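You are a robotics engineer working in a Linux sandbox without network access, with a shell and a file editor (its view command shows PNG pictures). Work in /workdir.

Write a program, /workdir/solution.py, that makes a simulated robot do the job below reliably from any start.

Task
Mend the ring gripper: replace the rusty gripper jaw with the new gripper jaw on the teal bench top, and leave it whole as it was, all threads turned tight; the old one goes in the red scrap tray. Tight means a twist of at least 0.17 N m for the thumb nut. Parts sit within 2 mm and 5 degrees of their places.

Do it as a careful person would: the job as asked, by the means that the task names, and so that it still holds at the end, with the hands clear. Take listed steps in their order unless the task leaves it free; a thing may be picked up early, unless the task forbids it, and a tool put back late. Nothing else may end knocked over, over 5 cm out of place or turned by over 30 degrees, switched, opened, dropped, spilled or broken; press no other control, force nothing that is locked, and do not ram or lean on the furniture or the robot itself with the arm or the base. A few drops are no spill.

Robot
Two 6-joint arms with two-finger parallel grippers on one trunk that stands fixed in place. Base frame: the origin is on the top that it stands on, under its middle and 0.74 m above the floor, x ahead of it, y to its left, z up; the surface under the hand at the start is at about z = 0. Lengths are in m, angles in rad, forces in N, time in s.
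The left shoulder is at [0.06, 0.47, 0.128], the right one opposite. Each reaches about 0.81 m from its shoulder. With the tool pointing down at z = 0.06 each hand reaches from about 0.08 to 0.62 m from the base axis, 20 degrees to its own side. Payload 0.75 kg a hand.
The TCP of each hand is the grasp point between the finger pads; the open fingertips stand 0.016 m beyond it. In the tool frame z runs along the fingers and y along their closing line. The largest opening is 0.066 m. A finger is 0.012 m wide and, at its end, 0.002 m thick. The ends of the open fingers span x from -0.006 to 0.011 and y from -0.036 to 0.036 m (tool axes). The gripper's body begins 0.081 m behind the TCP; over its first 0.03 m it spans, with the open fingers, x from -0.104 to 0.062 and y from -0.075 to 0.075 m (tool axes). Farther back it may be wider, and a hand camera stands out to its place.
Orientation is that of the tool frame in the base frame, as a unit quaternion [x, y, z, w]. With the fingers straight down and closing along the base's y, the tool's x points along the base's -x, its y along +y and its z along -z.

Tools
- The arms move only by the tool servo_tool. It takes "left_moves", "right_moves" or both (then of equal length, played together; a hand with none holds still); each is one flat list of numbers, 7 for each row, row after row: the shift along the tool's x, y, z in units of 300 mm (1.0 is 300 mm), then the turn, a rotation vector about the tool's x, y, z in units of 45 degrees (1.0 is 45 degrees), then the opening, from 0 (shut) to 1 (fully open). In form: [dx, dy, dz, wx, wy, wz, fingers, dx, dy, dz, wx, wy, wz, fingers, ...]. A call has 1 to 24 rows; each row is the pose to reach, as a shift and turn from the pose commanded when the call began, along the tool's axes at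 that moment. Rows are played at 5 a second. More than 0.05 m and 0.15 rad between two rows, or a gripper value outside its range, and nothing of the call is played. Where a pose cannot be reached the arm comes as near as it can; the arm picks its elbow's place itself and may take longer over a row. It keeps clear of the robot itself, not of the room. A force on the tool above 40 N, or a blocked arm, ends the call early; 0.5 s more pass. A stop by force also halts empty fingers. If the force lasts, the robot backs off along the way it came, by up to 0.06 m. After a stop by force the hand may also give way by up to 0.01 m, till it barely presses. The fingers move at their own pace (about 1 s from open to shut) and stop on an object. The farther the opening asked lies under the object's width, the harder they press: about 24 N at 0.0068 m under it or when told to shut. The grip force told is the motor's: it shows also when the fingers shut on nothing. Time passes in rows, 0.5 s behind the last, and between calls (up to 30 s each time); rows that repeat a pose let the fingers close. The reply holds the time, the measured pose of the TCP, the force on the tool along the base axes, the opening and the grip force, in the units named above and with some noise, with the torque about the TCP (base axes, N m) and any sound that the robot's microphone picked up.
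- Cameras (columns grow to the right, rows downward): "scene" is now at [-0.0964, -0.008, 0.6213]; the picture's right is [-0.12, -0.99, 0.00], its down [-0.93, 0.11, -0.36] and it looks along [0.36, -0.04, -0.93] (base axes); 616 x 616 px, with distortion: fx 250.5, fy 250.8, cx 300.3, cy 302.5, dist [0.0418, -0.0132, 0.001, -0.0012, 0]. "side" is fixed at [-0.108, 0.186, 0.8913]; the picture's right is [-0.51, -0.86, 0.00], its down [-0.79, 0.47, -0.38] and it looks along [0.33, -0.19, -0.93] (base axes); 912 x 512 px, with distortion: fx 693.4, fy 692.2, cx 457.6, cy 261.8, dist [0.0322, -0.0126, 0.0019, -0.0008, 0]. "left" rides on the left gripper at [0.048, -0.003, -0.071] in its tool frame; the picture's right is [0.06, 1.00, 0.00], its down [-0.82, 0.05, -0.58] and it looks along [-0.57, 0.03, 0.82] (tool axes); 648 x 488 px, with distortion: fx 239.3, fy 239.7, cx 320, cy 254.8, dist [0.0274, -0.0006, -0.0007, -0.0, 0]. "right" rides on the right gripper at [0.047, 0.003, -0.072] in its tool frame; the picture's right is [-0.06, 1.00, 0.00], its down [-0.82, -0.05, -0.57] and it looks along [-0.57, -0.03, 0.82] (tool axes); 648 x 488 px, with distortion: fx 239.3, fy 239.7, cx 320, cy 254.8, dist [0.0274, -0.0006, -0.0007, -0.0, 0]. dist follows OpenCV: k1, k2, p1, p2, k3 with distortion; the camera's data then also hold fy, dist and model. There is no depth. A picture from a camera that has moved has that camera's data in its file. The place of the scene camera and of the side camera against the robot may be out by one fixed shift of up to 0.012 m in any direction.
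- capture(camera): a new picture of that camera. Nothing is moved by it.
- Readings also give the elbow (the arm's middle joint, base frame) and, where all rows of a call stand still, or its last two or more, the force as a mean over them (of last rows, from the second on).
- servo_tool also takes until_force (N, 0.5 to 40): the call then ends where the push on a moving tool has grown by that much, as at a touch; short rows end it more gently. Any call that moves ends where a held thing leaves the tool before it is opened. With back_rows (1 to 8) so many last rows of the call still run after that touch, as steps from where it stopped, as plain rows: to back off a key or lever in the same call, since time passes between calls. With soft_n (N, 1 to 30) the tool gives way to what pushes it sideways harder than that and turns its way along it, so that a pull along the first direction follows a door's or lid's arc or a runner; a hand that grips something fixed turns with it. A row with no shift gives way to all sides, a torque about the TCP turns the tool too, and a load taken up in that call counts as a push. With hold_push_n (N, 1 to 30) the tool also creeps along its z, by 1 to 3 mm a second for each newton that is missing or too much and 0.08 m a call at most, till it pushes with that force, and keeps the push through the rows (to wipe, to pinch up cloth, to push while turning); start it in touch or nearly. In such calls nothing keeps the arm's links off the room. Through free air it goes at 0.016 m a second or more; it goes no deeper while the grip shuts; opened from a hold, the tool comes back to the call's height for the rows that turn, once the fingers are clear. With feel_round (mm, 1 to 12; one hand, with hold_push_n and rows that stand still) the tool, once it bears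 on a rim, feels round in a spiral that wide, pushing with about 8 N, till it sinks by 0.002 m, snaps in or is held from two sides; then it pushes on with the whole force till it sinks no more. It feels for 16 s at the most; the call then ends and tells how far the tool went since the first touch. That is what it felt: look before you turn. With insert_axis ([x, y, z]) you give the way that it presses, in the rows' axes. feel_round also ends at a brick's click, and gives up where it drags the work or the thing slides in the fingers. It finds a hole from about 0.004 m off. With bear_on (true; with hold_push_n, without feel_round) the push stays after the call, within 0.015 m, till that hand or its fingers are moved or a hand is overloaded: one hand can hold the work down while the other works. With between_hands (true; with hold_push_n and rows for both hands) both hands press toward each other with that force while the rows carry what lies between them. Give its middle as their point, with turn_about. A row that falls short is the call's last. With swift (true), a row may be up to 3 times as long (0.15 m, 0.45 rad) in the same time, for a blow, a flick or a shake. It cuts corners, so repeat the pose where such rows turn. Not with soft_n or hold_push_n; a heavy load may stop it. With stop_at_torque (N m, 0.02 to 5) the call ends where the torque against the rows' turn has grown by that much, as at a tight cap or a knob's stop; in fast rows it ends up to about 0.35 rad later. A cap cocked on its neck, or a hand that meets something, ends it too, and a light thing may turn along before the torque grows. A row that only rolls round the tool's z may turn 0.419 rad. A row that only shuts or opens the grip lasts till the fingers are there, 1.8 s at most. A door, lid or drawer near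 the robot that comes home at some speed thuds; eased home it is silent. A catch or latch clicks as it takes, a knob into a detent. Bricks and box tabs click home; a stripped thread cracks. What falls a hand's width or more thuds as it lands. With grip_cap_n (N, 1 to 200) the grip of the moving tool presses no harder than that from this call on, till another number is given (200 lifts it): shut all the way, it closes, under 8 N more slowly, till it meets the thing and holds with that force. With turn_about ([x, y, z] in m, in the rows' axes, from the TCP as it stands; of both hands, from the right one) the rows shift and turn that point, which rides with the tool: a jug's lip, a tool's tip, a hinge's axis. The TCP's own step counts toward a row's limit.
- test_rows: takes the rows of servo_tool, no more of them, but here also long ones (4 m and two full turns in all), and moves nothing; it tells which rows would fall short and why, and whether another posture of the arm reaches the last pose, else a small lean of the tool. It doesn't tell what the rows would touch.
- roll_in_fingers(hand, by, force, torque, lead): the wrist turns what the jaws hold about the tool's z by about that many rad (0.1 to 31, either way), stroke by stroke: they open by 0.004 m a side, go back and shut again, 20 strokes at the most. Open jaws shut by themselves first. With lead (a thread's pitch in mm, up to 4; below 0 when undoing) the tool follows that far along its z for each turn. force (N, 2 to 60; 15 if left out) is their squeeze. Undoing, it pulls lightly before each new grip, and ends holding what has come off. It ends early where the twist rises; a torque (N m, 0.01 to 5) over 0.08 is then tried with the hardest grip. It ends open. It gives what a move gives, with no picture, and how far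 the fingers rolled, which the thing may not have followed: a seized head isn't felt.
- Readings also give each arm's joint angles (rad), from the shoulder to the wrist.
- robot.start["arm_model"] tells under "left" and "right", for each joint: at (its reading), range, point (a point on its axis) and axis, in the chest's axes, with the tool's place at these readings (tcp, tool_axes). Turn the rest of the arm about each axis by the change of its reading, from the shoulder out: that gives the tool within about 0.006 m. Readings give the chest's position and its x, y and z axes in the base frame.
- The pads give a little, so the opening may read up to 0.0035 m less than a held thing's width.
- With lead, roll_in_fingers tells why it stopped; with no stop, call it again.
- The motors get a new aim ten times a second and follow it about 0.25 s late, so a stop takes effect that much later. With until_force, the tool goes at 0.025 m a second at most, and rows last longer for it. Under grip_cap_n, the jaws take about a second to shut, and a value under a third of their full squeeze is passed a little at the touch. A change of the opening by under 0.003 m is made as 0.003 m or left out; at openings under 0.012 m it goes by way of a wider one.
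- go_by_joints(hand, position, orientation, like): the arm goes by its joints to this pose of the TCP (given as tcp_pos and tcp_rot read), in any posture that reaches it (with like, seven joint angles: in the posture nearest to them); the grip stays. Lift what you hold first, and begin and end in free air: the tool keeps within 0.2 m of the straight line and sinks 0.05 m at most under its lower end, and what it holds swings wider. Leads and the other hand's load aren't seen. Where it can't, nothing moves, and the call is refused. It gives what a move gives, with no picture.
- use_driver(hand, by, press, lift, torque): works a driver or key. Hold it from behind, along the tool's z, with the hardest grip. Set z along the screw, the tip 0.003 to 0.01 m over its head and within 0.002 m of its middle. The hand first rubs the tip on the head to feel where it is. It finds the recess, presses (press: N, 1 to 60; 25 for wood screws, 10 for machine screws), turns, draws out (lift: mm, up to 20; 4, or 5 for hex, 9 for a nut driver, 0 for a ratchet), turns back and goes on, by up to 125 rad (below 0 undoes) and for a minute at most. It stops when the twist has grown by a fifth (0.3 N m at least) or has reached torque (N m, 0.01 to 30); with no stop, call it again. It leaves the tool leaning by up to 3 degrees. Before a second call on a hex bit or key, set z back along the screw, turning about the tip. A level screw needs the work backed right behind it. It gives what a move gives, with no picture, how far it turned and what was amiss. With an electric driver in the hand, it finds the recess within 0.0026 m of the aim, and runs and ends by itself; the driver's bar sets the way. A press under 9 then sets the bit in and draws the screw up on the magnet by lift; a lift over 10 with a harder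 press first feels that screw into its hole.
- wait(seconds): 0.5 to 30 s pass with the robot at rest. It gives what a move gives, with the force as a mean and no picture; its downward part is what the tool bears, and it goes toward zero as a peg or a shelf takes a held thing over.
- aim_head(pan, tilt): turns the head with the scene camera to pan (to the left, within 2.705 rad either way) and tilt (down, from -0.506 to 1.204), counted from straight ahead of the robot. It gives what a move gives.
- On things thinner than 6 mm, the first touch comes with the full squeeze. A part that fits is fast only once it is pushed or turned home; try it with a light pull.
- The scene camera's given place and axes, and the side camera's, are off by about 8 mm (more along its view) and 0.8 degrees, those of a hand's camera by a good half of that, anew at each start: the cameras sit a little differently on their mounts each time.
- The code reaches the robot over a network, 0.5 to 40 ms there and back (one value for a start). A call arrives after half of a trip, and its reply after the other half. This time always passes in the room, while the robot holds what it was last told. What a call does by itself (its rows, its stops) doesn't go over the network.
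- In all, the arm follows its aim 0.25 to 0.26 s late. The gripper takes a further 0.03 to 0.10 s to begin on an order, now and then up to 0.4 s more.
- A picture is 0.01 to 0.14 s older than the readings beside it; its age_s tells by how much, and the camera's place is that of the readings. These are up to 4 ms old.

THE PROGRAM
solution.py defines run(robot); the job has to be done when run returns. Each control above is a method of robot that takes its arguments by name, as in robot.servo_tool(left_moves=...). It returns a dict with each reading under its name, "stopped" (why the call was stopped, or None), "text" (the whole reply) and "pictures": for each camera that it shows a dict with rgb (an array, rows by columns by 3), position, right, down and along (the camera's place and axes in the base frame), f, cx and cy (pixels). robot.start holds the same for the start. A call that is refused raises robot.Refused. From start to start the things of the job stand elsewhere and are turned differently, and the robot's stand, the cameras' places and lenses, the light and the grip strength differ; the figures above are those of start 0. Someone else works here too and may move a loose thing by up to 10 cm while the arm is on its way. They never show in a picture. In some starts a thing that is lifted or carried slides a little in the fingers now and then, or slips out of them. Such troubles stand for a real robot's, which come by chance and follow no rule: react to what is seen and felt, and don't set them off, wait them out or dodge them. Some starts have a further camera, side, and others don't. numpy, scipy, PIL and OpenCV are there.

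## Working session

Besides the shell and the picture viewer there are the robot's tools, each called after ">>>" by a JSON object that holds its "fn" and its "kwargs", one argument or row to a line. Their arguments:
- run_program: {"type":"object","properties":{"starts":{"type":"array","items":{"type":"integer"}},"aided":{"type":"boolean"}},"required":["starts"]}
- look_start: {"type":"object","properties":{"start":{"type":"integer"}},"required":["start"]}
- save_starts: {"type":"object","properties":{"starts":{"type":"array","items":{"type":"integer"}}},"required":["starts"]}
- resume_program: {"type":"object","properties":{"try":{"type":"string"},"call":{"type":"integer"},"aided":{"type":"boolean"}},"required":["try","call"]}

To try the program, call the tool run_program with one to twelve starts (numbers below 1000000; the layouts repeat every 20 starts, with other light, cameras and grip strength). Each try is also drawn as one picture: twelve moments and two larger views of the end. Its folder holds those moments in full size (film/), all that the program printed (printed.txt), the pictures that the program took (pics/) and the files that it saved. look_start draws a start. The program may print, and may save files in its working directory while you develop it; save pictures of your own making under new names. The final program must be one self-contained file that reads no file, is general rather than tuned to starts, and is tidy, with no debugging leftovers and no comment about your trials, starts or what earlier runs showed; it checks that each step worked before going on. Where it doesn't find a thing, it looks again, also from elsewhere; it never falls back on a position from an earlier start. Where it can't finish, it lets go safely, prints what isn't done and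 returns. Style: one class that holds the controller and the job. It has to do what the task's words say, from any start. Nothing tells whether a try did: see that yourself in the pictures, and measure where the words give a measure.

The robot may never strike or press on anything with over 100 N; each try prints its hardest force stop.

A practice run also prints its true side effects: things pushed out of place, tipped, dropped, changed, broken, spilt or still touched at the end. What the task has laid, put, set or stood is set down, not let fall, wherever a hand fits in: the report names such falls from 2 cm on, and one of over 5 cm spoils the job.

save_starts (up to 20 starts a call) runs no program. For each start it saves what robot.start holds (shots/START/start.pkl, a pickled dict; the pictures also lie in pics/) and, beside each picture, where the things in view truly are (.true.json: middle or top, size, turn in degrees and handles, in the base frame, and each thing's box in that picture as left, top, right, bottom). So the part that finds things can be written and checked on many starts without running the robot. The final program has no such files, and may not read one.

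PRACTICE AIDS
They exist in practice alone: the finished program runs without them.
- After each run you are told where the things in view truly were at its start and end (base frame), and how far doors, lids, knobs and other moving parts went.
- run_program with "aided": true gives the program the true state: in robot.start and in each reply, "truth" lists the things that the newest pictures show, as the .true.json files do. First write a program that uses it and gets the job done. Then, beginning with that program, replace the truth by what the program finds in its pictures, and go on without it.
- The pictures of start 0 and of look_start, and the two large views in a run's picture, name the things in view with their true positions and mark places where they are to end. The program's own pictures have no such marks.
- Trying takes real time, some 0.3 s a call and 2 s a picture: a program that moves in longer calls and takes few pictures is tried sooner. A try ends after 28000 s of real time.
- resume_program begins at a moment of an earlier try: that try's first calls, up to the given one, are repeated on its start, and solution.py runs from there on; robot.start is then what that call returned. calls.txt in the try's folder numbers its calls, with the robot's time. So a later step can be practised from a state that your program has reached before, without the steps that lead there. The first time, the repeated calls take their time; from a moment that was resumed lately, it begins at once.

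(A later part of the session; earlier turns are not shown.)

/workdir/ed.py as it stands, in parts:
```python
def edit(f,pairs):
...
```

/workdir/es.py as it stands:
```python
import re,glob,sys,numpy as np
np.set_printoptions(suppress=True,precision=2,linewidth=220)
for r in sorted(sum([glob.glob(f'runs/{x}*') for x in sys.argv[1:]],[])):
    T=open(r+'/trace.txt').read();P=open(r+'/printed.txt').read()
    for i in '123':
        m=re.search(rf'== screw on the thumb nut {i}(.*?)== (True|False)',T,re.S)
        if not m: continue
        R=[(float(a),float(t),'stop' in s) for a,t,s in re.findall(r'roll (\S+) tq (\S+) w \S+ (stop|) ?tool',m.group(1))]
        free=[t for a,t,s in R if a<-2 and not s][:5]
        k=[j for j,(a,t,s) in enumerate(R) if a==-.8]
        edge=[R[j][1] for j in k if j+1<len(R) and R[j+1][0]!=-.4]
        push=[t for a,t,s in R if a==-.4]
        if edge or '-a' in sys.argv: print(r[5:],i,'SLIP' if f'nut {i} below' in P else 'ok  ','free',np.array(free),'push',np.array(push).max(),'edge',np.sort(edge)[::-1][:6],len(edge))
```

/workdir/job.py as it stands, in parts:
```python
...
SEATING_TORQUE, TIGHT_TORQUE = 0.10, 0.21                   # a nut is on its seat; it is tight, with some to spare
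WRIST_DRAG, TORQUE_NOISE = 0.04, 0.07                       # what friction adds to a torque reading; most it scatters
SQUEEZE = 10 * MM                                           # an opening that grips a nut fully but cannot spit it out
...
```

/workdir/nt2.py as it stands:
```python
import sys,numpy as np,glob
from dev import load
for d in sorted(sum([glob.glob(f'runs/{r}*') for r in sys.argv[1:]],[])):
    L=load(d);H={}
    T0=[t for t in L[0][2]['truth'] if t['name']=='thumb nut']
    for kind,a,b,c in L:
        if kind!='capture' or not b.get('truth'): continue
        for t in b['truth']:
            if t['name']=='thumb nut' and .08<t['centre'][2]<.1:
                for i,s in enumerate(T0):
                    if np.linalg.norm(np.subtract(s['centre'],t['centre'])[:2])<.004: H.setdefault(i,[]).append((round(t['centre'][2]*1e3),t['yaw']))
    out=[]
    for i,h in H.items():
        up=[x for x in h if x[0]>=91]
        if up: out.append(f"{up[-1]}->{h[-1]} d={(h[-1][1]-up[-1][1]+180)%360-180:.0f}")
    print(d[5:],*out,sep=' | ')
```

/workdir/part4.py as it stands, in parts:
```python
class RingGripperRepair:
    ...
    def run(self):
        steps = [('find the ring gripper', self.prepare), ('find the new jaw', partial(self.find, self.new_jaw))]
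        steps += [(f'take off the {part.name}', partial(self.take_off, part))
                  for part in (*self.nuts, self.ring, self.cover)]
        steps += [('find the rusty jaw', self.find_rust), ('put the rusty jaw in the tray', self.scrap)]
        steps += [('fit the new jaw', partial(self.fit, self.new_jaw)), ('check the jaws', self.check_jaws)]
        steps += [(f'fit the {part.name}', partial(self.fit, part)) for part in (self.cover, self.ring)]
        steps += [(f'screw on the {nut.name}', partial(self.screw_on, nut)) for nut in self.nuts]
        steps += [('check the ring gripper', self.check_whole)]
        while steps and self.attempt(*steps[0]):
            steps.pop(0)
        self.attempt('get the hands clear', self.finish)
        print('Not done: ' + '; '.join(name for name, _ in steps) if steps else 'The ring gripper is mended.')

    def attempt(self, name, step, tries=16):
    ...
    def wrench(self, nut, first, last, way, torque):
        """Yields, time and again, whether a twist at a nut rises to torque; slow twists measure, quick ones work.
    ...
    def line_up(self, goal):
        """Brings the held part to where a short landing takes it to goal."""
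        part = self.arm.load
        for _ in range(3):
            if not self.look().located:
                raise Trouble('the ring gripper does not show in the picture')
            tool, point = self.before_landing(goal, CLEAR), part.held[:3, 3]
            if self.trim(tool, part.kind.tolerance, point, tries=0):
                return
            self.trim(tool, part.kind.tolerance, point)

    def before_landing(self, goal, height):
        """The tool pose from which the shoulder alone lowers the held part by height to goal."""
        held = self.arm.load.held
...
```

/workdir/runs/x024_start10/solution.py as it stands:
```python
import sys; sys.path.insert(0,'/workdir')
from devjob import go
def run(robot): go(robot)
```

```bash
cd /workdir && cat build.sh ed.py && grep -n "twists\|TIGHT_TORQUE\|Not done" part[1-4].py && grep -n "def thing" -A6 part[1-4].py | head -12
```

```text
#!/bin/sh
cd /workdir && cat part1.py part2.py part3.py > base.py && cat base.py part4.py > job.py && python -c "import job" && wc -l job.py
def edit(f,pairs):
    p=open(f).read()
    for a,b in pairs:
        if isinstance(a,tuple):
            i=p.index(a[0]);j=p.index(a[1],i);p=p[:i]+b+p[j:]
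        else:
            assert a in p,a
            p=p.replace(a,b)
    open(f,'w').write(p)
part1.py:49:SEATING_TORQUE, TIGHT_TORQUE = 0.10, 0.21                   # a nut is on its seat; it is tight, with some to spare
part2.py:168:                  misses=0, decoys=[], twists=[])
part4.py:36:        print('Not done: ' + '; '.join(name for name, _ in steps) if steps else 'The ring gripper is mended.')
part4.py:214:        nut.twists = []
part4.py:215:        if not any(self.wrench(nut, first, last, -1, TIGHT_TORQUE)):
part4.py:216:            print(f'The {nut.name} is as tight as the fingers can turn it: about {sorted(nut.twists)[-3]:.2f} N m.')
part4.py:220:        """Yields, time and again, whether a twist at a nut rises to torque; slow twists measure, quick ones work.
part4.py:232:                nut.twists.append(abs(self.roll(0.8 * way)[self.arm.hand + '_wrist_torque'][2]) - WRIST_DRAG)
part4.py:236:                if nut.twists[-1] > torque + TORQUE_NOISE:
part2.py:164:def thing(name, what, tint, seat=None):
part2.py-165-    """Its state is 'home' in its seat, 'threaded' part way, 'held' in a hand, 'loose' at its pose, or 'lost'."""
part2.py-166-    return Record(name=name, kind=what, tint=tint, seat=seat, state='lost' if seat is None else 'home',
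part2.py-167-                  pose=None, hold=None, gripped=None, held=None, seen=True, fallen=False,
part2.py-168-                  misses=0, decoys=[], twists=[])
part2.py-169-
part2.py-170-
```

```bash
cd /workdir && python - <<'E'
from ed import edit
edit('part1.py',[("WRIST_DRAG, TORQUE_NOISE =","LEAST_TORQUE = 0.17                                         # the twist that the job asks for\nWRIST_DRAG, TORQUE_NOISE =")])
edit('part2.py',[("misses=0, decoys=[], twists=[])","misses=0, decoys=[], twists=[], torque=TIGHT_TORQUE)")])
edit('part4.py',[
("""        self.attempt('get the hands clear', self.finish)
        print('Not done: ' + '; '.join(name for name, _ in steps) if steps else 'The ring gripper is mended.')
""","""        undone = [name for name, _ in steps]
        undone += [f'get the {nut.name} tight' for nut in self.nuts if nut.torque < LEAST_TORQUE]
        if not self.attempt('get the hands clear', self.finish):
            undone.append('get the hands clear')
        print('Not done: ' + '; '.join(undone) if undone else 'The ring gripper is mended.')
"""),
("""        if not any(self.wrench(nut, first, last, -1, TIGHT_TORQUE)):
            print(f'The {nut.name} is as tight as the fingers can turn it: about {sorted(nut.twists)[-3]:.2f} N m.')
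        return True
""","""        for _ in range(3):
            if any(self.wrench(nut, first, last, -1, TIGHT_TORQUE)):
                nut.torque = TIGHT_TORQUE
                return True
            nut.torque = np.percentile(nut.twists, 90)
            if nut.torque > (LEAST_TORQUE + TIGHT_TORQUE) / 2:
                break
        print(f'The {nut.name} is as tight as the fingers can turn it: about {nut.torque:.2f} N m.')
        return True
""")])
E
./build.sh && diff final_047.py job.py; awk 'length>120' job.py | wc -l
printf "import sys; sys.path.insert(0,'/workdir')\nfrom devjob import go\ndef run(robot): go(robot)\n" > solution.py
```

```text
1761 job.py
49a50
> LEAST_TORQUE = 0.17                                         # the twist that the job asks for
308c309
<                   misses=0, decoys=[], twists=[])
---
>                   misses=0, decoys=[], twists=[], torque=TIGHT_TORQUE)
759,760c760,764
<         self.attempt('get the hands clear', self.finish)
<         print('Not done: ' + '; '.join(name for name, _ in steps) if steps else 'The ring gripper is mended.')
---
>         undone = [name for name, _ in steps]
>         undone += [f'get the {nut.name} tight' for nut in self.nuts if nut.torque < LEAST_TORQUE]
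>         if not self.attempt('get the hands clear', self.finish):
>             undone.append('get the hands clear')
>         print('Not done: ' + '; '.join(undone) if undone else 'The ring gripper is mended.')
939,940c943,950
<         if not any(self.wrench(nut, first, last, -1, TIGHT_TORQUE)):
<             print(f'The {nut.name} is as tight as the fingers can turn it: about {sorted(nut.twists)[-3]:.2f} N m.')
---
>         for _ in range(3):
>             if any(self.wrench(nut, first, last, -1, TIGHT_TORQUE)):
>                 nut.torque = TIGHT_TORQUE
>                 return True
>             nut.torque = np.percentile(nut.twists, 90)
>             if nut.torque > (LEAST_TORQUE + TIGHT_TORQUE) / 2:
>                 break
>         print(f'The {nut.name} is as tight as the fingers can turn it: about {nut.torque:.2f} N m.')
0
```

>>> {"fn": "run_program", "kwargs": {
  "starts": [128,135,144,107],
  "aided": true
}}

```text
start 128: the program ran to its end; ended at 2599 s after 2286 calls; force stops 0; side effects: none; picture: runs/049_start128/film.png
truly, at the start (base frame, m): gripper jaw middle [0.245, 0.206, 0.024], turned -5.0 degrees; gripper jaw middle [0.122, 0.093, 0.066], turned 30.0 degrees; gripper jaw middle [0.078, 0.093, 0.066], turned 150.0 degrees; jaw cover middle [0.1, 0.08, 0.072], turned -90.0 degrees; guard ring middle [0.1, 0.08, 0.075], turned -90.0 degrees; thumb nut middle [0.139, 0.058, 0.086], turned -90.0 degrees; thumb nut middle [0.1, 0.125, 0.086], turned -90.0 degrees; thumb nut middle [0.061, 0.058, 0.086], turned -90.0 degrees; rusty gripper jaw middle [0.1, 0.055, 0.066], turned -90.0 degrees; red scrap tray top [0.063, -0.134, 0.004], turned -97.0 degrees
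truly, at the end (base frame, m): gripper jaw middle [0.1, 0.054, 0.066], turned -90.0 degrees; gripper jaw middle [0.122, 0.093, 0.066], turned 30.0 degrees; gripper jaw middle [0.078, 0.093, 0.066], turned 150.0 degrees; jaw cover middle [0.1, 0.08, 0.072], turned -90.0 degrees; guard ring middle [0.1, 0.08, 0.075], turned -89.0 degrees; thumb nut middle [0.139, 0.057, 0.086], turned -82.0 degrees; thumb nut middle [0.1, 0.125, 0.086], turned -46.0 degrees; thumb nut middle [0.061, 0.058, 0.086], turned -82.0 degrees; rusty gripper jaw middle [0.063, -0.133, 0.028], turned 1.0 degrees; red scrap tray top [0.063, -0.134, 0.004], turned -97.0 degrees
The thumb nut 1 is as tight as the fingers can turn it: about 0.20 N m.
The thumb nut 2 is as tight as the fingers can turn it: about 0.16 N m.
Trying to screw on the thumb nut 3: the thumb nut 3 has slid in the fingers
The thumb nut 3 is as tight as the fingers can turn it: about 0.20 N m.
Not done: get the thumb nut 2 tight

start 135: the program ran to its end; ended at 1693 s after 1379 calls; force stops 0; side effects: none; picture: runs/049_start135/film.png
truly, at the start (base frame, m): gripper jaw middle [0.185, 0.235, 0.024], turned -84.0 degrees; gripper jaw middle [0.172, 0.093, 0.066], turned 30.0 degrees; gripper jaw middle [0.128, 0.093, 0.066], turned 150.0 degrees; jaw cover middle [0.15, 0.08, 0.072], turned -90.0 degrees; guard ring middle [0.15, 0.08, 0.075], turned -90.0 degrees; thumb nut middle [0.189, 0.058, 0.086], turned -90.0 degrees; thumb nut middle [0.15, 0.125, 0.086], turned -90.0 degrees; thumb nut middle [0.111, 0.058, 0.086], turned -90.0 degrees; rusty gripper jaw middle [0.15, 0.055, 0.066], turned -90.0 degrees; red scrap tray top [0.126, -0.107, 0.004], turned -94.0 degrees;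 leaflet middle [0.39, 0.09, 0.133], turned -80.0 degrees
truly, at the end (base frame, m): gripper jaw middle [0.15, 0.055, 0.066], turned -90.0 degrees; gripper jaw middle [0.172, 0.093, 0.066], turned 30.0 degrees; gripper jaw middle [0.128, 0.093, 0.066], turned 150.0 degrees; jaw cover middle [0.15, 0.08, 0.072], turned -90.0 degrees; guard ring middle [0.15, 0.079, 0.075], turned -90.0 degrees; thumb nut middle [0.189, 0.058, 0.086], turned 24.0 degrees; thumb nut middle [0.15, 0.125, 0.086], turned -5.0 degrees; thumb nut middle [0.111, 0.058, 0.086], turned 50.0 degrees; rusty gripper jaw middle [0.126, -0.106, 0.028], turned -1.0 degrees; red scrap tray top [0.126, -0.107, 0.004], turned -94.0 degrees; leaflet middle [0.39, 0.09, 0.133], turned -80.0 degrees
Trying to fit the guard ring: the guard ring slipped out of the fingers
The thumb nut 1 is as tight as the fingers can turn it: about 0.20 N m.
The thumb nut 3 is as tight as the fingers can turn it: about 0.21 N m.
The ring gripper is mended.

start 144: the program ran to its end; ended at 1433 s after 1169 calls; force stops 0; side effects: none; picture: runs/049_start144/film.png
truly, at the start (base frame, m): gripper jaw middle [0.309, -0.059, 0.024], turned 72.0 degrees; gripper jaw middle [0.222, 0.043, 0.066], turned 30.0 degrees; gripper jaw middle [0.178, 0.043, 0.066], turned 150.0 degrees; jaw cover middle [0.2, 0.03, 0.072], turned -90.0 degrees; guard ring middle [0.2, 0.03, 0.075], turned -90.0 degrees; thumb nut middle [0.239, 0.008, 0.086], turned -90.0 degrees; thumb nut middle [0.2, 0.075, 0.086], turned -90.0 degrees; thumb nut middle [0.161, 0.008, 0.086], turned -90.0 degrees; rusty gripper jaw middle [0.2, 0.005, 0.066], turned -90.0 degrees; red scrap tray top [0.208, -0.168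, 0.004], turned -104.0 degrees; scrap tray middle [0.208, -0.168, 0.015], turned -104.0 degrees; leaflet middle [0.455, 0.053, 0.133], turned -96.0 degrees
truly, at the end (base frame, m): gripper jaw middle [0.2, 0.005, 0.066], turned -91.0 degrees; gripper jaw middle [0.222, 0.043, 0.066], turned 30.0 degrees; gripper jaw middle [0.178, 0.043, 0.066], turned 150.0 degrees; jaw cover middle [0.2, 0.03, 0.072], turned -90.0 degrees; guard ring middle [0.2, 0.029, 0.075], turned -90.0 degrees; thumb nut middle [0.239, 0.007, 0.086], turned -5.0 degrees; thumb nut middle [0.2, 0.075, 0.086], turned 62.0 degrees; thumb nut middle [0.161, 0.008, 0.086], turned 64.0 degrees; rusty gripper jaw middle [0.205, -0.168, 0.028], turned 0.0 degrees; red scrap tray top [0.208, -0.168, 0.004], turned -104.0 degrees; scrap tray middle [0.208, -0.168, 0.015], turned -104.0 degrees
Trying to fit the jaw cover: the jaw cover is not where it was
The thumb nut 2 is as tight as the fingers can turn it: about 0.26 N m.
The thumb nut 3 is as tight as the fingers can turn it: about 0.21 N m.
The ring gripper is mended.

start 107: the program ran to its end; ended at 2724 s after 2337 calls; force stops 0; side effects: none; picture: runs/049_start107/film.png
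truly, at the start (base frame, m): gripper jaw middle [0.324, 0.161, 0.024], turned -156.0 degrees; gripper jaw middle [0.272, 0.043, 0.066], turned 30.0 degrees; gripper jaw middle [0.228, 0.043, 0.066], turned 150.0 degrees; jaw cover middle [0.25, 0.03, 0.072], turned -90.0 degrees; guard ring middle [0.25, 0.03, 0.075], turned -90.0 degrees; thumb nut middle [0.289, 0.008, 0.086], turned -90.0 degrees; thumb nut middle [0.25, 0.075, 0.086], turned -90.0 degrees; thumb nut middle [0.211, 0.008, 0.086], turned -90.0 degrees; rusty gripper jaw middle [0.25, 0.005, 0.066], turned -90.0 degrees; red scrap tray top [0.147, -0.201, 0.004], turned -96.0 degrees; leaflet middle [0.503, 0.026, 0.133], turned -90.0 degrees; scrap tray middle [0.147, -0.201, 0.015], turned -96.0 degrees
truly, at the end (base frame, m): gripper jaw middle [0.25, 0.004, 0.066], turned -90.0 degrees; gripper jaw middle [0.272, 0.043, 0.066], turned 30.0 degrees; gripper jaw middle [0.228, 0.043, 0.066], turned 150.0 degrees; jaw cover middle [0.25, 0.03, 0.072], turned -90.0 degrees; guard ring middle [0.25, 0.029, 0.075], turned -90.0 degrees; thumb nut middle [0.289, 0.008, 0.086], turned 85.0 degrees; thumb nut middle [0.25, 0.075, 0.086], turned 59.0 degrees; thumb nut middle [0.211, 0.008, 0.086], turned 1.0 degrees; rusty gripper jaw middle [0.147, -0.201, 0.028], turned 0.0 degrees; red scrap tray top [0.147, -0.201, 0.004], turned -96.0 degrees; scrap tray middle [0.147, -0.201, 0.015], turned -96.0 degrees
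The thumb nut 1 is as tight as the fingers can turn it: about 0.17 N m.
The thumb nut 2 is as tight as the fingers can turn it: about 0.17 N m.
Not done: get the thumb nut 1 tight; get the thumb nut 2 tight
```

```bash
cd /workdir && cp final_047.py solution.py && python nt2.py 049; python es.py 049 -a; for s in 128 107; do grep -n "roll -0.80\|roll -0.40\|== screw" runs/049_start$s/trace.txt | awk '/== screw/{print; next} {printf "%s:%s(%s) ", $4,$6,$8} END{print ""}' | fold -w 220; done
```

```text
049_start107 | (92, 91.0)->(86, 85.0) d=-6 | (92, 64.0)->(86, 59.0) d=-5 | (92, 6.0)->(86, 1.0) d=-5
049_start128 | (92, -77.0)->(86, -82.0) d=-5 | (92, -42.0)->(86, -46.0) d=-4 | (92, -73.0)->(86, -82.0) d=-9
049_start135 | (92, 23.0)->(86, 24.0) d=1 | (92, 6.0)->(86, -5.0) d=-11 | (92, 52.0)->(86, 50.0) d=-2
049_start144 | (92, 2.0)->(86, -5.0) d=-7 | (92, 57.0)->(86, 62.0) d=5 | (92, 63.0)->(86, 64.0) d=1
049_start107 1 ok   free [0.04 0.03 0.   0.03 0.01] push 0.19 edge [0.25 0.25 0.24 0.23 0.22 0.21] 66
049_start107 2 ok   free [-0.02 -0.01  0.05  0.05  0.05] push 0.21 edge [0.24 0.24 0.23 0.23 0.21 0.21] 66
049_start107 3 ok   free [0.   0.04 0.03 0.03 0.04] push 0.22 edge [0.26 0.26 0.23 0.23 0.21 0.21] 65
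049_start128 1 ok   free [0.07 0.04 0.04 0.07 0.04] push 0.17 edge [0.27 0.26 0.24 0.22 0.22 0.21] 22
049_start128 2 ok   free [] push 0.29 edge [0.29 0.27 0.25 0.24 0.22 0.21] 66
049_start128 3 ok   free [0.06 0.08 0.06 0.02 0.05] push 0.2 edge [0.32 0.27 0.26 0.26 0.25 0.24] 66
049_start135 1 ok   free [0.1  0.06 0.03 0.05 0.07] push 0.26 edge [0.24 0.24 0.24 0.23 0.22 0.21] 22
049_start135 2 ok   free [0.04 0.   0.02 0.09 0.08] push 0.19 edge [0.24 0.22 0.21 0.2  0.2  0.19] 27
049_start135 3 ok   free [0.08 0.02 0.03 0.01 0.02] push 0.22 edge [0.28 0.26 0.25 0.25 0.25 0.23] 22
049_start144 1 ok   free [0.02 0.03 0.03 0.03 0.09] push 0.17 edge [] 0
049_start144 2 ok   free [0.03 0.04 0.06 0.02 0.  ] push 0.23 edge [0.32 0.3  0.3  0.28 0.27 0.27] 22
049_start144 3 ok   free [0.05 0.05 0.03 0.03 0.05] push 0.23 edge [0.27 0.26 0.25 0.25 0.24 0.23] 22
598: 710  805.6 == screw on the thumb nut 1
roll:tq(w) roll:tq(w) roll:tq(w) roll:tq(w) roll:tq(w) roll:tq(w) roll:tq(w) roll:tq(w) roll:tq(w) roll:tq(w) roll:tq(w) roll:tq(w) roll:tq(w) roll:tq(w) roll:tq(w) roll:tq(w) roll:tq(w) roll:tq(w) roll:tq(w) roll:tq(w) 
roll:tq(w) roll:tq(w) roll:tq(w) roll:tq(w) roll:tq(w) roll:tq(w) roll:tq(w) roll:tq(w) roll:tq(w) roll:tq(w) roll:tq(w) roll:tq(w) roll:tq(w) roll:tq(w) roll:tq(w) roll:tq(w) roll:tq(w) roll:tq(w) roll:tq(w) roll:tq(w) 
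697: 959 1105.4 == screw on the thumb nut 2
-0.80:-0.19(0.021) -0.40:0.17(0.0211) -0.80:0.15(0.0208) -0.40:0.22(0.0215) -0.80:0.2(0.0208) -0.40:0.27(0.0215) -0.80:0.17(0.0211) -0.80:0.2(0.021) -0.80:0.21(0.0208) -0.40:0.24(0.0215) -0.80:0.16(0.0206) -0.80:0.13(0.0
206) -0.80:0.07(0.0196) -0.80:0.18(0.0208) -0.40:0.24(0.0213) -0.80:0.1(0.021) -0.80:0.13(0.0204) -0.80:0.16(0.0199) -0.80:0.15(0.021) -0.80:0.24(0.0208) -0.40:0.25(0.0211) -0.80:0.15(0.021) -0.80:0.01(0.0191) -0.80:0.07
(0.0204) -0.80:-0.01(0.0196) -0.80:0.19(0.021) -0.40:0.24(0.0211) -0.80:0.16(0.021) -0.80:-0.02(0.0195) -0.80:0.18(0.021) -0.80:0.14(0.0196) -0.80:0.1(0.021) -0.40:0.29(0.021) -0.80:0.16(0.021) -0.80:0.19(0.021) -0.80:0.
13(0.0196) -0.80:0.13(0.0198) -0.80:0.21(0.021) -0.80:0.12(0.021) -0.40:0.14(0.0211) -0.80:0.18(0.0211) -0.40:0.17(0.021) -0.80:0.14(0.0211) -0.40:0.27(0.0208) -0.80:0.1(0.021) -0.80:0.24(0.021) -0.80:0.1(0.0211) -0.40:0
.22(0.0211) -0.80:0.21(0.021) -0.80:0.16(0.021) -0.80:0.16(0.021) -0.80:0.16(0.0211) -0.40:0.22(0.0208) -0.80:0.19(0.021) -0.80:-0.05(0.0161) -0.80:0.16(0.021) -0.80:0.13(0.0174) -0.80:0.17(0.021) -0.40:0.28(0.0206) -0.8
0:0.09(0.0196) -0.80:0.11(0.0199) -0.80:0.2(0.021) -0.80:0.16(0.021) -0.80:0.13(0.021) -0.40:0.2(0.0211) -0.80:0.13(0.0198) -0.80:0.18(0.021) -0.80:0.16(0.021) -0.80:0.18(0.021) -0.80:0.16(0.0211) -0.40:0.23(0.0208) -0.8
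0:0.09(0.0196) -0.80:0.15(0.021) -0.80:0.1(0.0198) -0.80:0.19(0.021) -0.80:0.05(0.0198) -0.80:0.16(0.0211) -0.40:0.21(0.0208) -0.80:0.04(0.0211) -0.40:0.15(0.021) -0.80:0.17(0.0211) -0.40:0.21(0.021) -0.80:0.25(0.021) -0
.80:0.22(0.021) -0.80:0.21(0.0211) -0.40:0.16(0.021) -0.80:0.18(0.021) -0.80:0.2(0.021) -0.80:0.08(0.0196) -0.80:0.17(0.0211) -0.40:0.25(0.0208) -0.80:0.06(0.0199) -0.80:0.29(0.0208) -0.80:0.02(0.0199) -0.80:0.12(0.0208)
 -0.80:0.15(0.0211) -0.40:0.11(0.0208) -0.80:0.27(0.0208) -0.80:0.04(0.0203) -0.80:0.04(0.0203) -0.80:0.01(0.0203) -0.80:0.2(0.0211) -0.40:0.25(0.021) -0.80:0.1(0.0173) -0.80:0.1(0.0199) -0.80:0.19(0.0211) -0.80:0.03(0.0
199) -0.80:0.12(0.0211) -0.40:0.19(0.021) -0.80:0.18(0.0211) -0.80:0.14(0.0211) -0.80:0.14(0.0198) -0.80:0.2(0.0211) -0.80:0.04(0.0199) -0.80:0.19(0.0211) -0.40:0.22(0.021) 883:1636 1864.9 == screw on the thumb nut 3
-0.80:-0.14(0.0208) -0.40:0.19(0.0213) -0.80:0.22(0.0211) -0.40:0.19(0.021) -0.80:0.23(0.0211) -0.40:0.2(0.0208) -0.80:0.16(0.0211) -0.80:0.1(0.0213) -0.80:0.22(0.0211) -0.40:0.18(0.021) -0.80:0.04(0.0215) -0.80:0.13(0.0
215) -0.80:0.2(0.0207) -0.80:0.23(0.0211) -0.40:0.19(0.0211) -0.80:0.22(0.0207) -0.80:0.1(0.0183) -0.80:0.17(0.0208) -0.80:0.17(0.0208) -0.80:0.21(0.021) -0.40:0.16(0.0211) -0.80:0.22(0.0183) -0.80:0.16(0.0208) -0.80:0.1
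5(0.0187) -0.80:0.13(0.0208) -0.80:0.25(0.0211) -0.40:0.15(0.0208) -0.80:0.17(0.0203) -0.80:0.19(0.0189) -0.80:0.14(0.0208) -0.80:0.14(0.0184) -0.80:0.23(0.0211) -0.40:0.19(0.0208) -0.80:0.13(0.0215) -0.80:0.2(0.0203) -0
.80:0.16(0.0189) -0.80:0.17(0.0206) -0.80:0.19(0.021) -0.80:0.2(0.0211) -0.40:0.11(0.0211) -0.80:0.19(0.0211) -0.40:0.06(0.0211) -0.80:0.22(0.0211) -0.40:0.14(0.0211) -0.80:0.15(0.0215) -0.80:0.12(0.0215) -0.80:0.16(0.02
11) -0.40:0.16(0.0211) -0.80:0.24(0.0213) -0.80:0.16(0.0211) -0.80:0.12(0.0215) -0.80:0.18(0.021) -0.40:0.17(0.0211) -0.80:0.14(0.0206) -0.80:0.17(0.0195) -0.80:0.16(0.0213) -0.80:0.14(0.0191) -0.80:0.17(0.021) -0.40:0.1
4(0.0211) -0.80:0.21(0.0213) -0.80:0.23(0.0211) -0.80:0.13(0.0189) -0.80:0.05(0.0208) -0.80:0.21(0.021) -0.40:0.1(0.0211) -0.80:0.09(0.0184) -0.80:0.19(0.0215) -0.80:0.17(0.0195) -0.80:0.16(0.0215) -0.80:0.17(0.0208) -0.
40:0.11(0.0211) -0.80:0.25(0.0213) -0.80:0.22(0.0193) -0.80:0.11(0.0195) -0.80:0.16(0.0215) -0.80:0.21(0.0213) -0.80:0.2(0.0208) -0.40:0.12(0.021) -0.80:0.17(0.0208) -0.40:0.1(0.0211) -0.80:0.17(0.0208) -0.40:0.08(0.0213
) -0.80:0.16(0.0213) -0.80:0.16(0.0215) -0.80:0.15(0.021) -0.40:0.08(0.0213) -0.80:0.19(0.0213) -0.80:0.24(0.0213) -0.80:0.26(0.0213) -0.80:0.17(0.0208) -0.40:0.11(0.0213) -0.80:0.08(0.0192) -0.80:0.18(0.0215) -0.80:0.21
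(0.0193) -0.80:0.32(0.0213) -0.80:0.18(0.0208) -0.40:0.11(0.0213) -0.80:0.12(0.0193) -0.80:0.23(0.0211) -0.80:0.26(0.0211) -0.80:0.2(0.0196) -0.80:0.19(0.0208) -0.40:0.09(0.0213) -0.80:0.27(0.0211) -0.80:0.21(0.0211) -0.
80:0.22(0.021) -0.80:0.14(0.0184) -0.80:0.16(0.0208) -0.40:0.11(0.0211) -0.80:0.19(0.0195) -0.80:0.19(0.0211) -0.80:0.15(0.0211) -0.80:0.2(0.0196) -0.80:0.23(0.0199) -0.80:0.17(0.0208) -0.40:0.09(0.0213) 
474: 549  691.7 == screw on the thumb nut 1
roll:tq(w) roll:tq(w) roll:tq(w) roll:tq(w) roll:tq(w) roll:tq(w) roll:tq(w) roll:tq(w) roll:tq(w) roll:tq(w) roll:tq(w) roll:tq(w) roll:tq(w) roll:tq(w) roll:tq(w) roll:tq(w) roll:tq(w) roll:tq(w) roll:tq(w) roll:tq(w) 
roll:tq(w) roll:tq(w) roll:tq(w) roll:tq(w) roll:tq(w) roll:tq(w) roll:tq(w) roll:tq(w) roll:tq(w) roll:tq(w) roll:tq(w) roll:tq(w) roll:tq(w) roll:tq(w) roll:tq(w) roll:tq(w) roll:tq(w) roll:tq(w) roll:tq(w) roll:tq(w) 
roll:tq(w) roll:tq(w) roll:tq(w) roll:tq(w) roll:tq(w) roll:tq(w) roll:tq(w) roll:tq(w) roll:tq(w) roll:tq(w) roll:tq(w) roll:tq(w) roll:tq(w) roll:tq(w) roll:tq(w) roll:tq(w) roll:tq(w) roll:tq(w) roll:tq(w) roll:tq(w) 
roll:tq(w) roll:tq(w) roll:tq(w) roll:tq(w) roll:tq(w) roll:tq(w) roll:tq(w) roll:tq(w) roll:tq(w) roll:tq(w) roll:tq(w) roll:tq(w) roll:tq(w) roll:tq(w) roll:tq(w) roll:tq(w) roll:tq(w) roll:tq(w) roll:tq(w) roll:tq(w) 
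roll:tq(w) roll:tq(w) roll:tq(w) roll:tq(w) roll:tq(w) roll:tq(w) -0.80:0.06(0.0209) -0.40:0.13(0.0213) -0.80:0.11(0.0211) -0.80:0.14(0.0209) -0.80:0.1(0.0209) -0.80:0.14(0.0209) -0.40:0.14(0.0211) -0.80:0.17(0.0194) -0.
80:0.15(0.0209) -0.80:0.14(0.0198) -0.80:0.2(0.0211) -0.80:0.16(0.0209) -0.40:0.06(0.0213) -0.80:0.2(0.0198) -0.80:0.21(0.0205) -0.80:0.09(0.0209) -0.80:0.1(0.0191) -0.80:0.19(0.0209) -0.40:0.19(0.0213) -0.80:0.07(0.0209
) -0.80:0.08(0.0209) -0.80:0.1(0.0202) -0.80:0.21(0.0198) -0.80:0.13(0.0209) -0.40:0.12(0.0213) -0.80:0.1(0.0211) -0.80:0.11(0.0209) -0.80:0.1(0.0209) -0.80:0.09(0.0209) -0.80:0.2(0.0187) -0.80:0.13(0.0209) -0.40:0.17(0.
0213) 654:1142 1371.8 == screw on the thumb nut 2
-0.80:-0.11(0.0209) -0.40:0.04(0.0211) -0.80:0.1(0.0209) -0.40:0.09(0.0213) -0.80:0.08(0.0209) -0.40:0.12(0.0213) -0.80:0.21(0.0211) -0.80:0.19(0.0211) -0.80:0.07(0.0209) -0.40:0.09(0.0213) -0.80:0.18(0.0211) -0.80:0.24(
0.0209) -0.80:0.23(0.0211) -0.80:0.16(0.0209) -0.40:0.12(0.0213) -0.80:0.08(0.0196) -0.80:0.14(0.0211) -0.80:0.1(0.0198) -0.80:0.18(0.0211) -0.80:0.13(0.0209) -0.40:0.12(0.0213) -0.80:0.11(0.0211) -0.80:0.09(0.0198) -0.8
0:0.2(0.0211) -0.80:0.11(0.0198) -0.80:0.14(0.0209) -0.40:0.18(0.0213) -0.80:0.05(0.0205) -0.80:0.1(0.0202) -0.80:0.14(0.0211) -0.80:0.23(0.0209) -0.80:0.09(0.0209) -0.40:0.13(0.0213) -0.80:0.1(0.0196) -0.80:0.13(0.0211)
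 -0.80:0.15(0.0198) -0.80:0.16(0.0211) -0.80:0.11(0.0198) -0.80:0.21(0.0209) -0.40:0.1(0.0213) -0.80:0.12(0.0209) -0.40:0.11(0.0213) -0.80:0.16(0.0209) -0.40:0.17(0.0213) -0.80:0.15(0.0211) -0.80:0.13(0.0211) -0.80:0.15(
0.0209) -0.40:0.16(0.0213) -0.80:0.11(0.0211) -0.80:0.13(0.0211) -0.80:0.11(0.0198) -0.80:0.15(0.0209) -0.40:0.14(0.0213) -0.80:0.11(0.0209) -0.80:0.18(0.0205) -0.80:0.08(0.0209) -0.80:0.15(0.0196) -0.80:0.17(0.0209) -0.
40:0.14(0.0213) -0.80:0.11(0.0209) -0.80:0.16(0.0205) -0.80:0.19(0.0205) -0.80:0.2(0.0187) -0.80:0.15(0.0209) -0.40:0.14(0.0213) -0.80:0.19(0.0207) -0.80:0.21(0.0207) -0.80:0.21(0.0189) -0.80:0.07(0.0209) -0.80:0.16(0.02
09) -0.40:0.17(0.0213) -0.80:0.2(0.0189) -0.80:0.12(0.0209) -0.80:0.05(0.0209) -0.80:0.14(0.0189) -0.80:0.12(0.0209) -0.80:0.18(0.0209) -0.40:0.17(0.0211) -0.80:0.13(0.0209) -0.40:0.14(0.0213) -0.80:0.2(0.0209) -0.40:0.1
5(0.0211) -0.80:0.1(0.0209) -0.80:0.09(0.0209) -0.80:0.16(0.0209) -0.40:0.16(0.0213) -0.80:0.11(0.0209) -0.80:0.06(0.0209) -0.80:0.02(0.0194) -0.80:0.16(0.0207) -0.40:0.17(0.0213) -0.80:0.05(0.0209) -0.80:0.18(0.0207) -0
.80:0.14(0.0205) -0.80:0.19(0.0189) -0.80:0.17(0.0209) -0.40:0.2(0.0213) -0.80:0.07(0.0194) -0.80:0.11(0.0209) -0.80:0.13(0.0196) -0.80:0.16(0.0209) -0.80:0.15(0.0209) -0.40:0.18(0.0213) -0.80:0.14(0.0209) -0.80:0.09(0.0
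209) -0.80:0.03(0.0209) -0.80:0.07(0.0165) -0.80:0.15(0.0209) -0.40:0.18(0.0211) -0.80:0.16(0.0198) -0.80:0.09(0.0209) -0.80:0.21(0.02) -0.80:0.12(0.0209) -0.80:0.24(0.0205) -0.80:0.17(0.0209) -0.40:0.21(0.0211) 827:1739
 2045.5 == screw on the thumb nut 3
-0.80:-0.09(0.0209) -0.40:0.19(0.0213) -0.80:0.12(0.0209) -0.40:0.16(0.0211) -0.80:0.18(0.0209) -0.40:0.22(0.0211) -0.80:0.13(0.0209) -0.80:0.1(0.0209) -0.80:0.19(0.0209) -0.40:0.19(0.0211) -0.80:0.08(0.0209) -0.80:0.08(
0.0209) -0.80:0.06(0.0209) -0.80:0.12(0.0209) -0.40:0.16(0.0211) -0.80:0.21(0.0196) -0.80:0.1(0.0209) -0.80:0.08(0.0207) -0.80:0.12(0.0202) -0.80:0.07(0.0209) -0.40:0.15(0.0211) -0.80:0.17(0.0209) -0.80:0.17(0.0209) -0.8
0:0.14(0.0198) -0.80:0.15(0.0209) -0.80:0.05(0.0209) -0.40:0.11(0.0209) -0.80:0.23(0.018) -0.80:0.15(0.0198) -0.80:0.16(0.0209) -0.80:0.08(0.0209) -0.80:0.02(0.0211) -0.40:0.11(0.0209) -0.80:0.14(0.0198) -0.80:0.14(0.020
9) -0.80:0.13(0.0209) -0.80:0.13(0.0196) -0.80:0.11(0.0209) -0.80:0.05(0.0209) -0.40:0.1(0.0209) -0.80:0.09(0.0211) -0.40:0.12(0.0209) -0.80:0.05(0.0211) -0.40:0.09(0.0209) -0.80:0.12(0.0209) -0.80:0.17(0.0209) -0.80:0.0
4(0.0211) -0.40:0.11(0.0209) -0.80:0.14(0.0209) -0.80:0.05(0.0209) -0.80:0.15(0.0209) -0.80:0.08(0.0211) -0.40:0.13(0.0209) -0.80:0.15(0.0196) -0.80:0.15(0.0183) -0.80:0.15(0.0209) -0.80:0.11(0.0209) -0.80:0.08(0.0211) -
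0.40:0.1(0.0209) -0.80:0.08(0.0209) -0.80:0.12(0.0198) -0.80:0.09(0.0209) -0.80:0.06(0.0209) -0.80:0.09(0.0211) -0.40:0.14(0.0209) -0.80:0.1(0.0209) -0.80:0.09(0.0209) -0.80:0.13(0.02) -0.80:0.21(0.02) -0.80:0.11(0.0211)
 -0.40:0.09(0.0209) -0.80:0.1(0.0209) -0.80:0.07(0.0209) -0.80:0.13(0.0209) -0.80:0.11(0.02) -0.80:0.15(0.02) -0.80:0.05(0.0211) -0.40:0.11(0.0209) -0.80:0.12(0.0211) -0.40:0.1(0.0209) -0.80:0.09(0.0211) -0.40:0.11(0.020
9) -0.80:0.16(0.0209) -0.80:0.09(0.0211) -0.80:0.12(0.0211) -0.40:0.11(0.0209) -0.80:0.1(0.0211) -0.80:0.11(0.0211) -0.80:0.16(0.0211) -0.80:0.09(0.0211) -0.40:0.09(0.0209) -0.80:0.11(0.0209) -0.80:0.14(0.0198) -0.80:0.1
6(0.0209) -0.80:0.15(0.0211) -0.80:0.11(0.0211) -0.40:0.11(0.0209) -0.80:0.12(0.0198) -0.80:0.15(0.0198) -0.80:0.1(0.0209) -0.80:0.06(0.0209) -0.80:0.1(0.0211) -0.40:0.12(0.0207) -0.80:0.05(0.02) -0.80:0.09(0.0209) -0.80
:0.06(0.0209) -0.80:0.26(0.0209) -0.80:0.1(0.0211) -0.40:0.08(0.0209) -0.80:0.23(0.0187) -0.80:0.05(0.0209) -0.80:0.26(0.0187) -0.80:0.08(0.0209) -0.80:0.37(0.0187) 
```

```bash
cd /workdir && python - <<'E'
from ed import edit
edit('part4.py',[("f'get the {nut.name} tight' for nut","f'make sure that the {nut.name} is tight' for nut")])
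E
./build.sh && awk 'length>120' job.py | wc -l && cp job.py solution.py && cp job.py final_050.py && md5sum solution.py && grep -n "open(\|import\|truth\|pickle" solution.py && python -m pyflakes solution.py 2>&1 | head
```

```text
1761 job.py
0
a083b6d8438827bd29f9c5f768d7b9e6  solution.py
6:import itertools
7:from functools import partial
8:from types import SimpleNamespace as Record
10:import cv2
11:import numpy as np
12:from numpy.linalg import inv, norm
python3.13: No module named pyflakes
```

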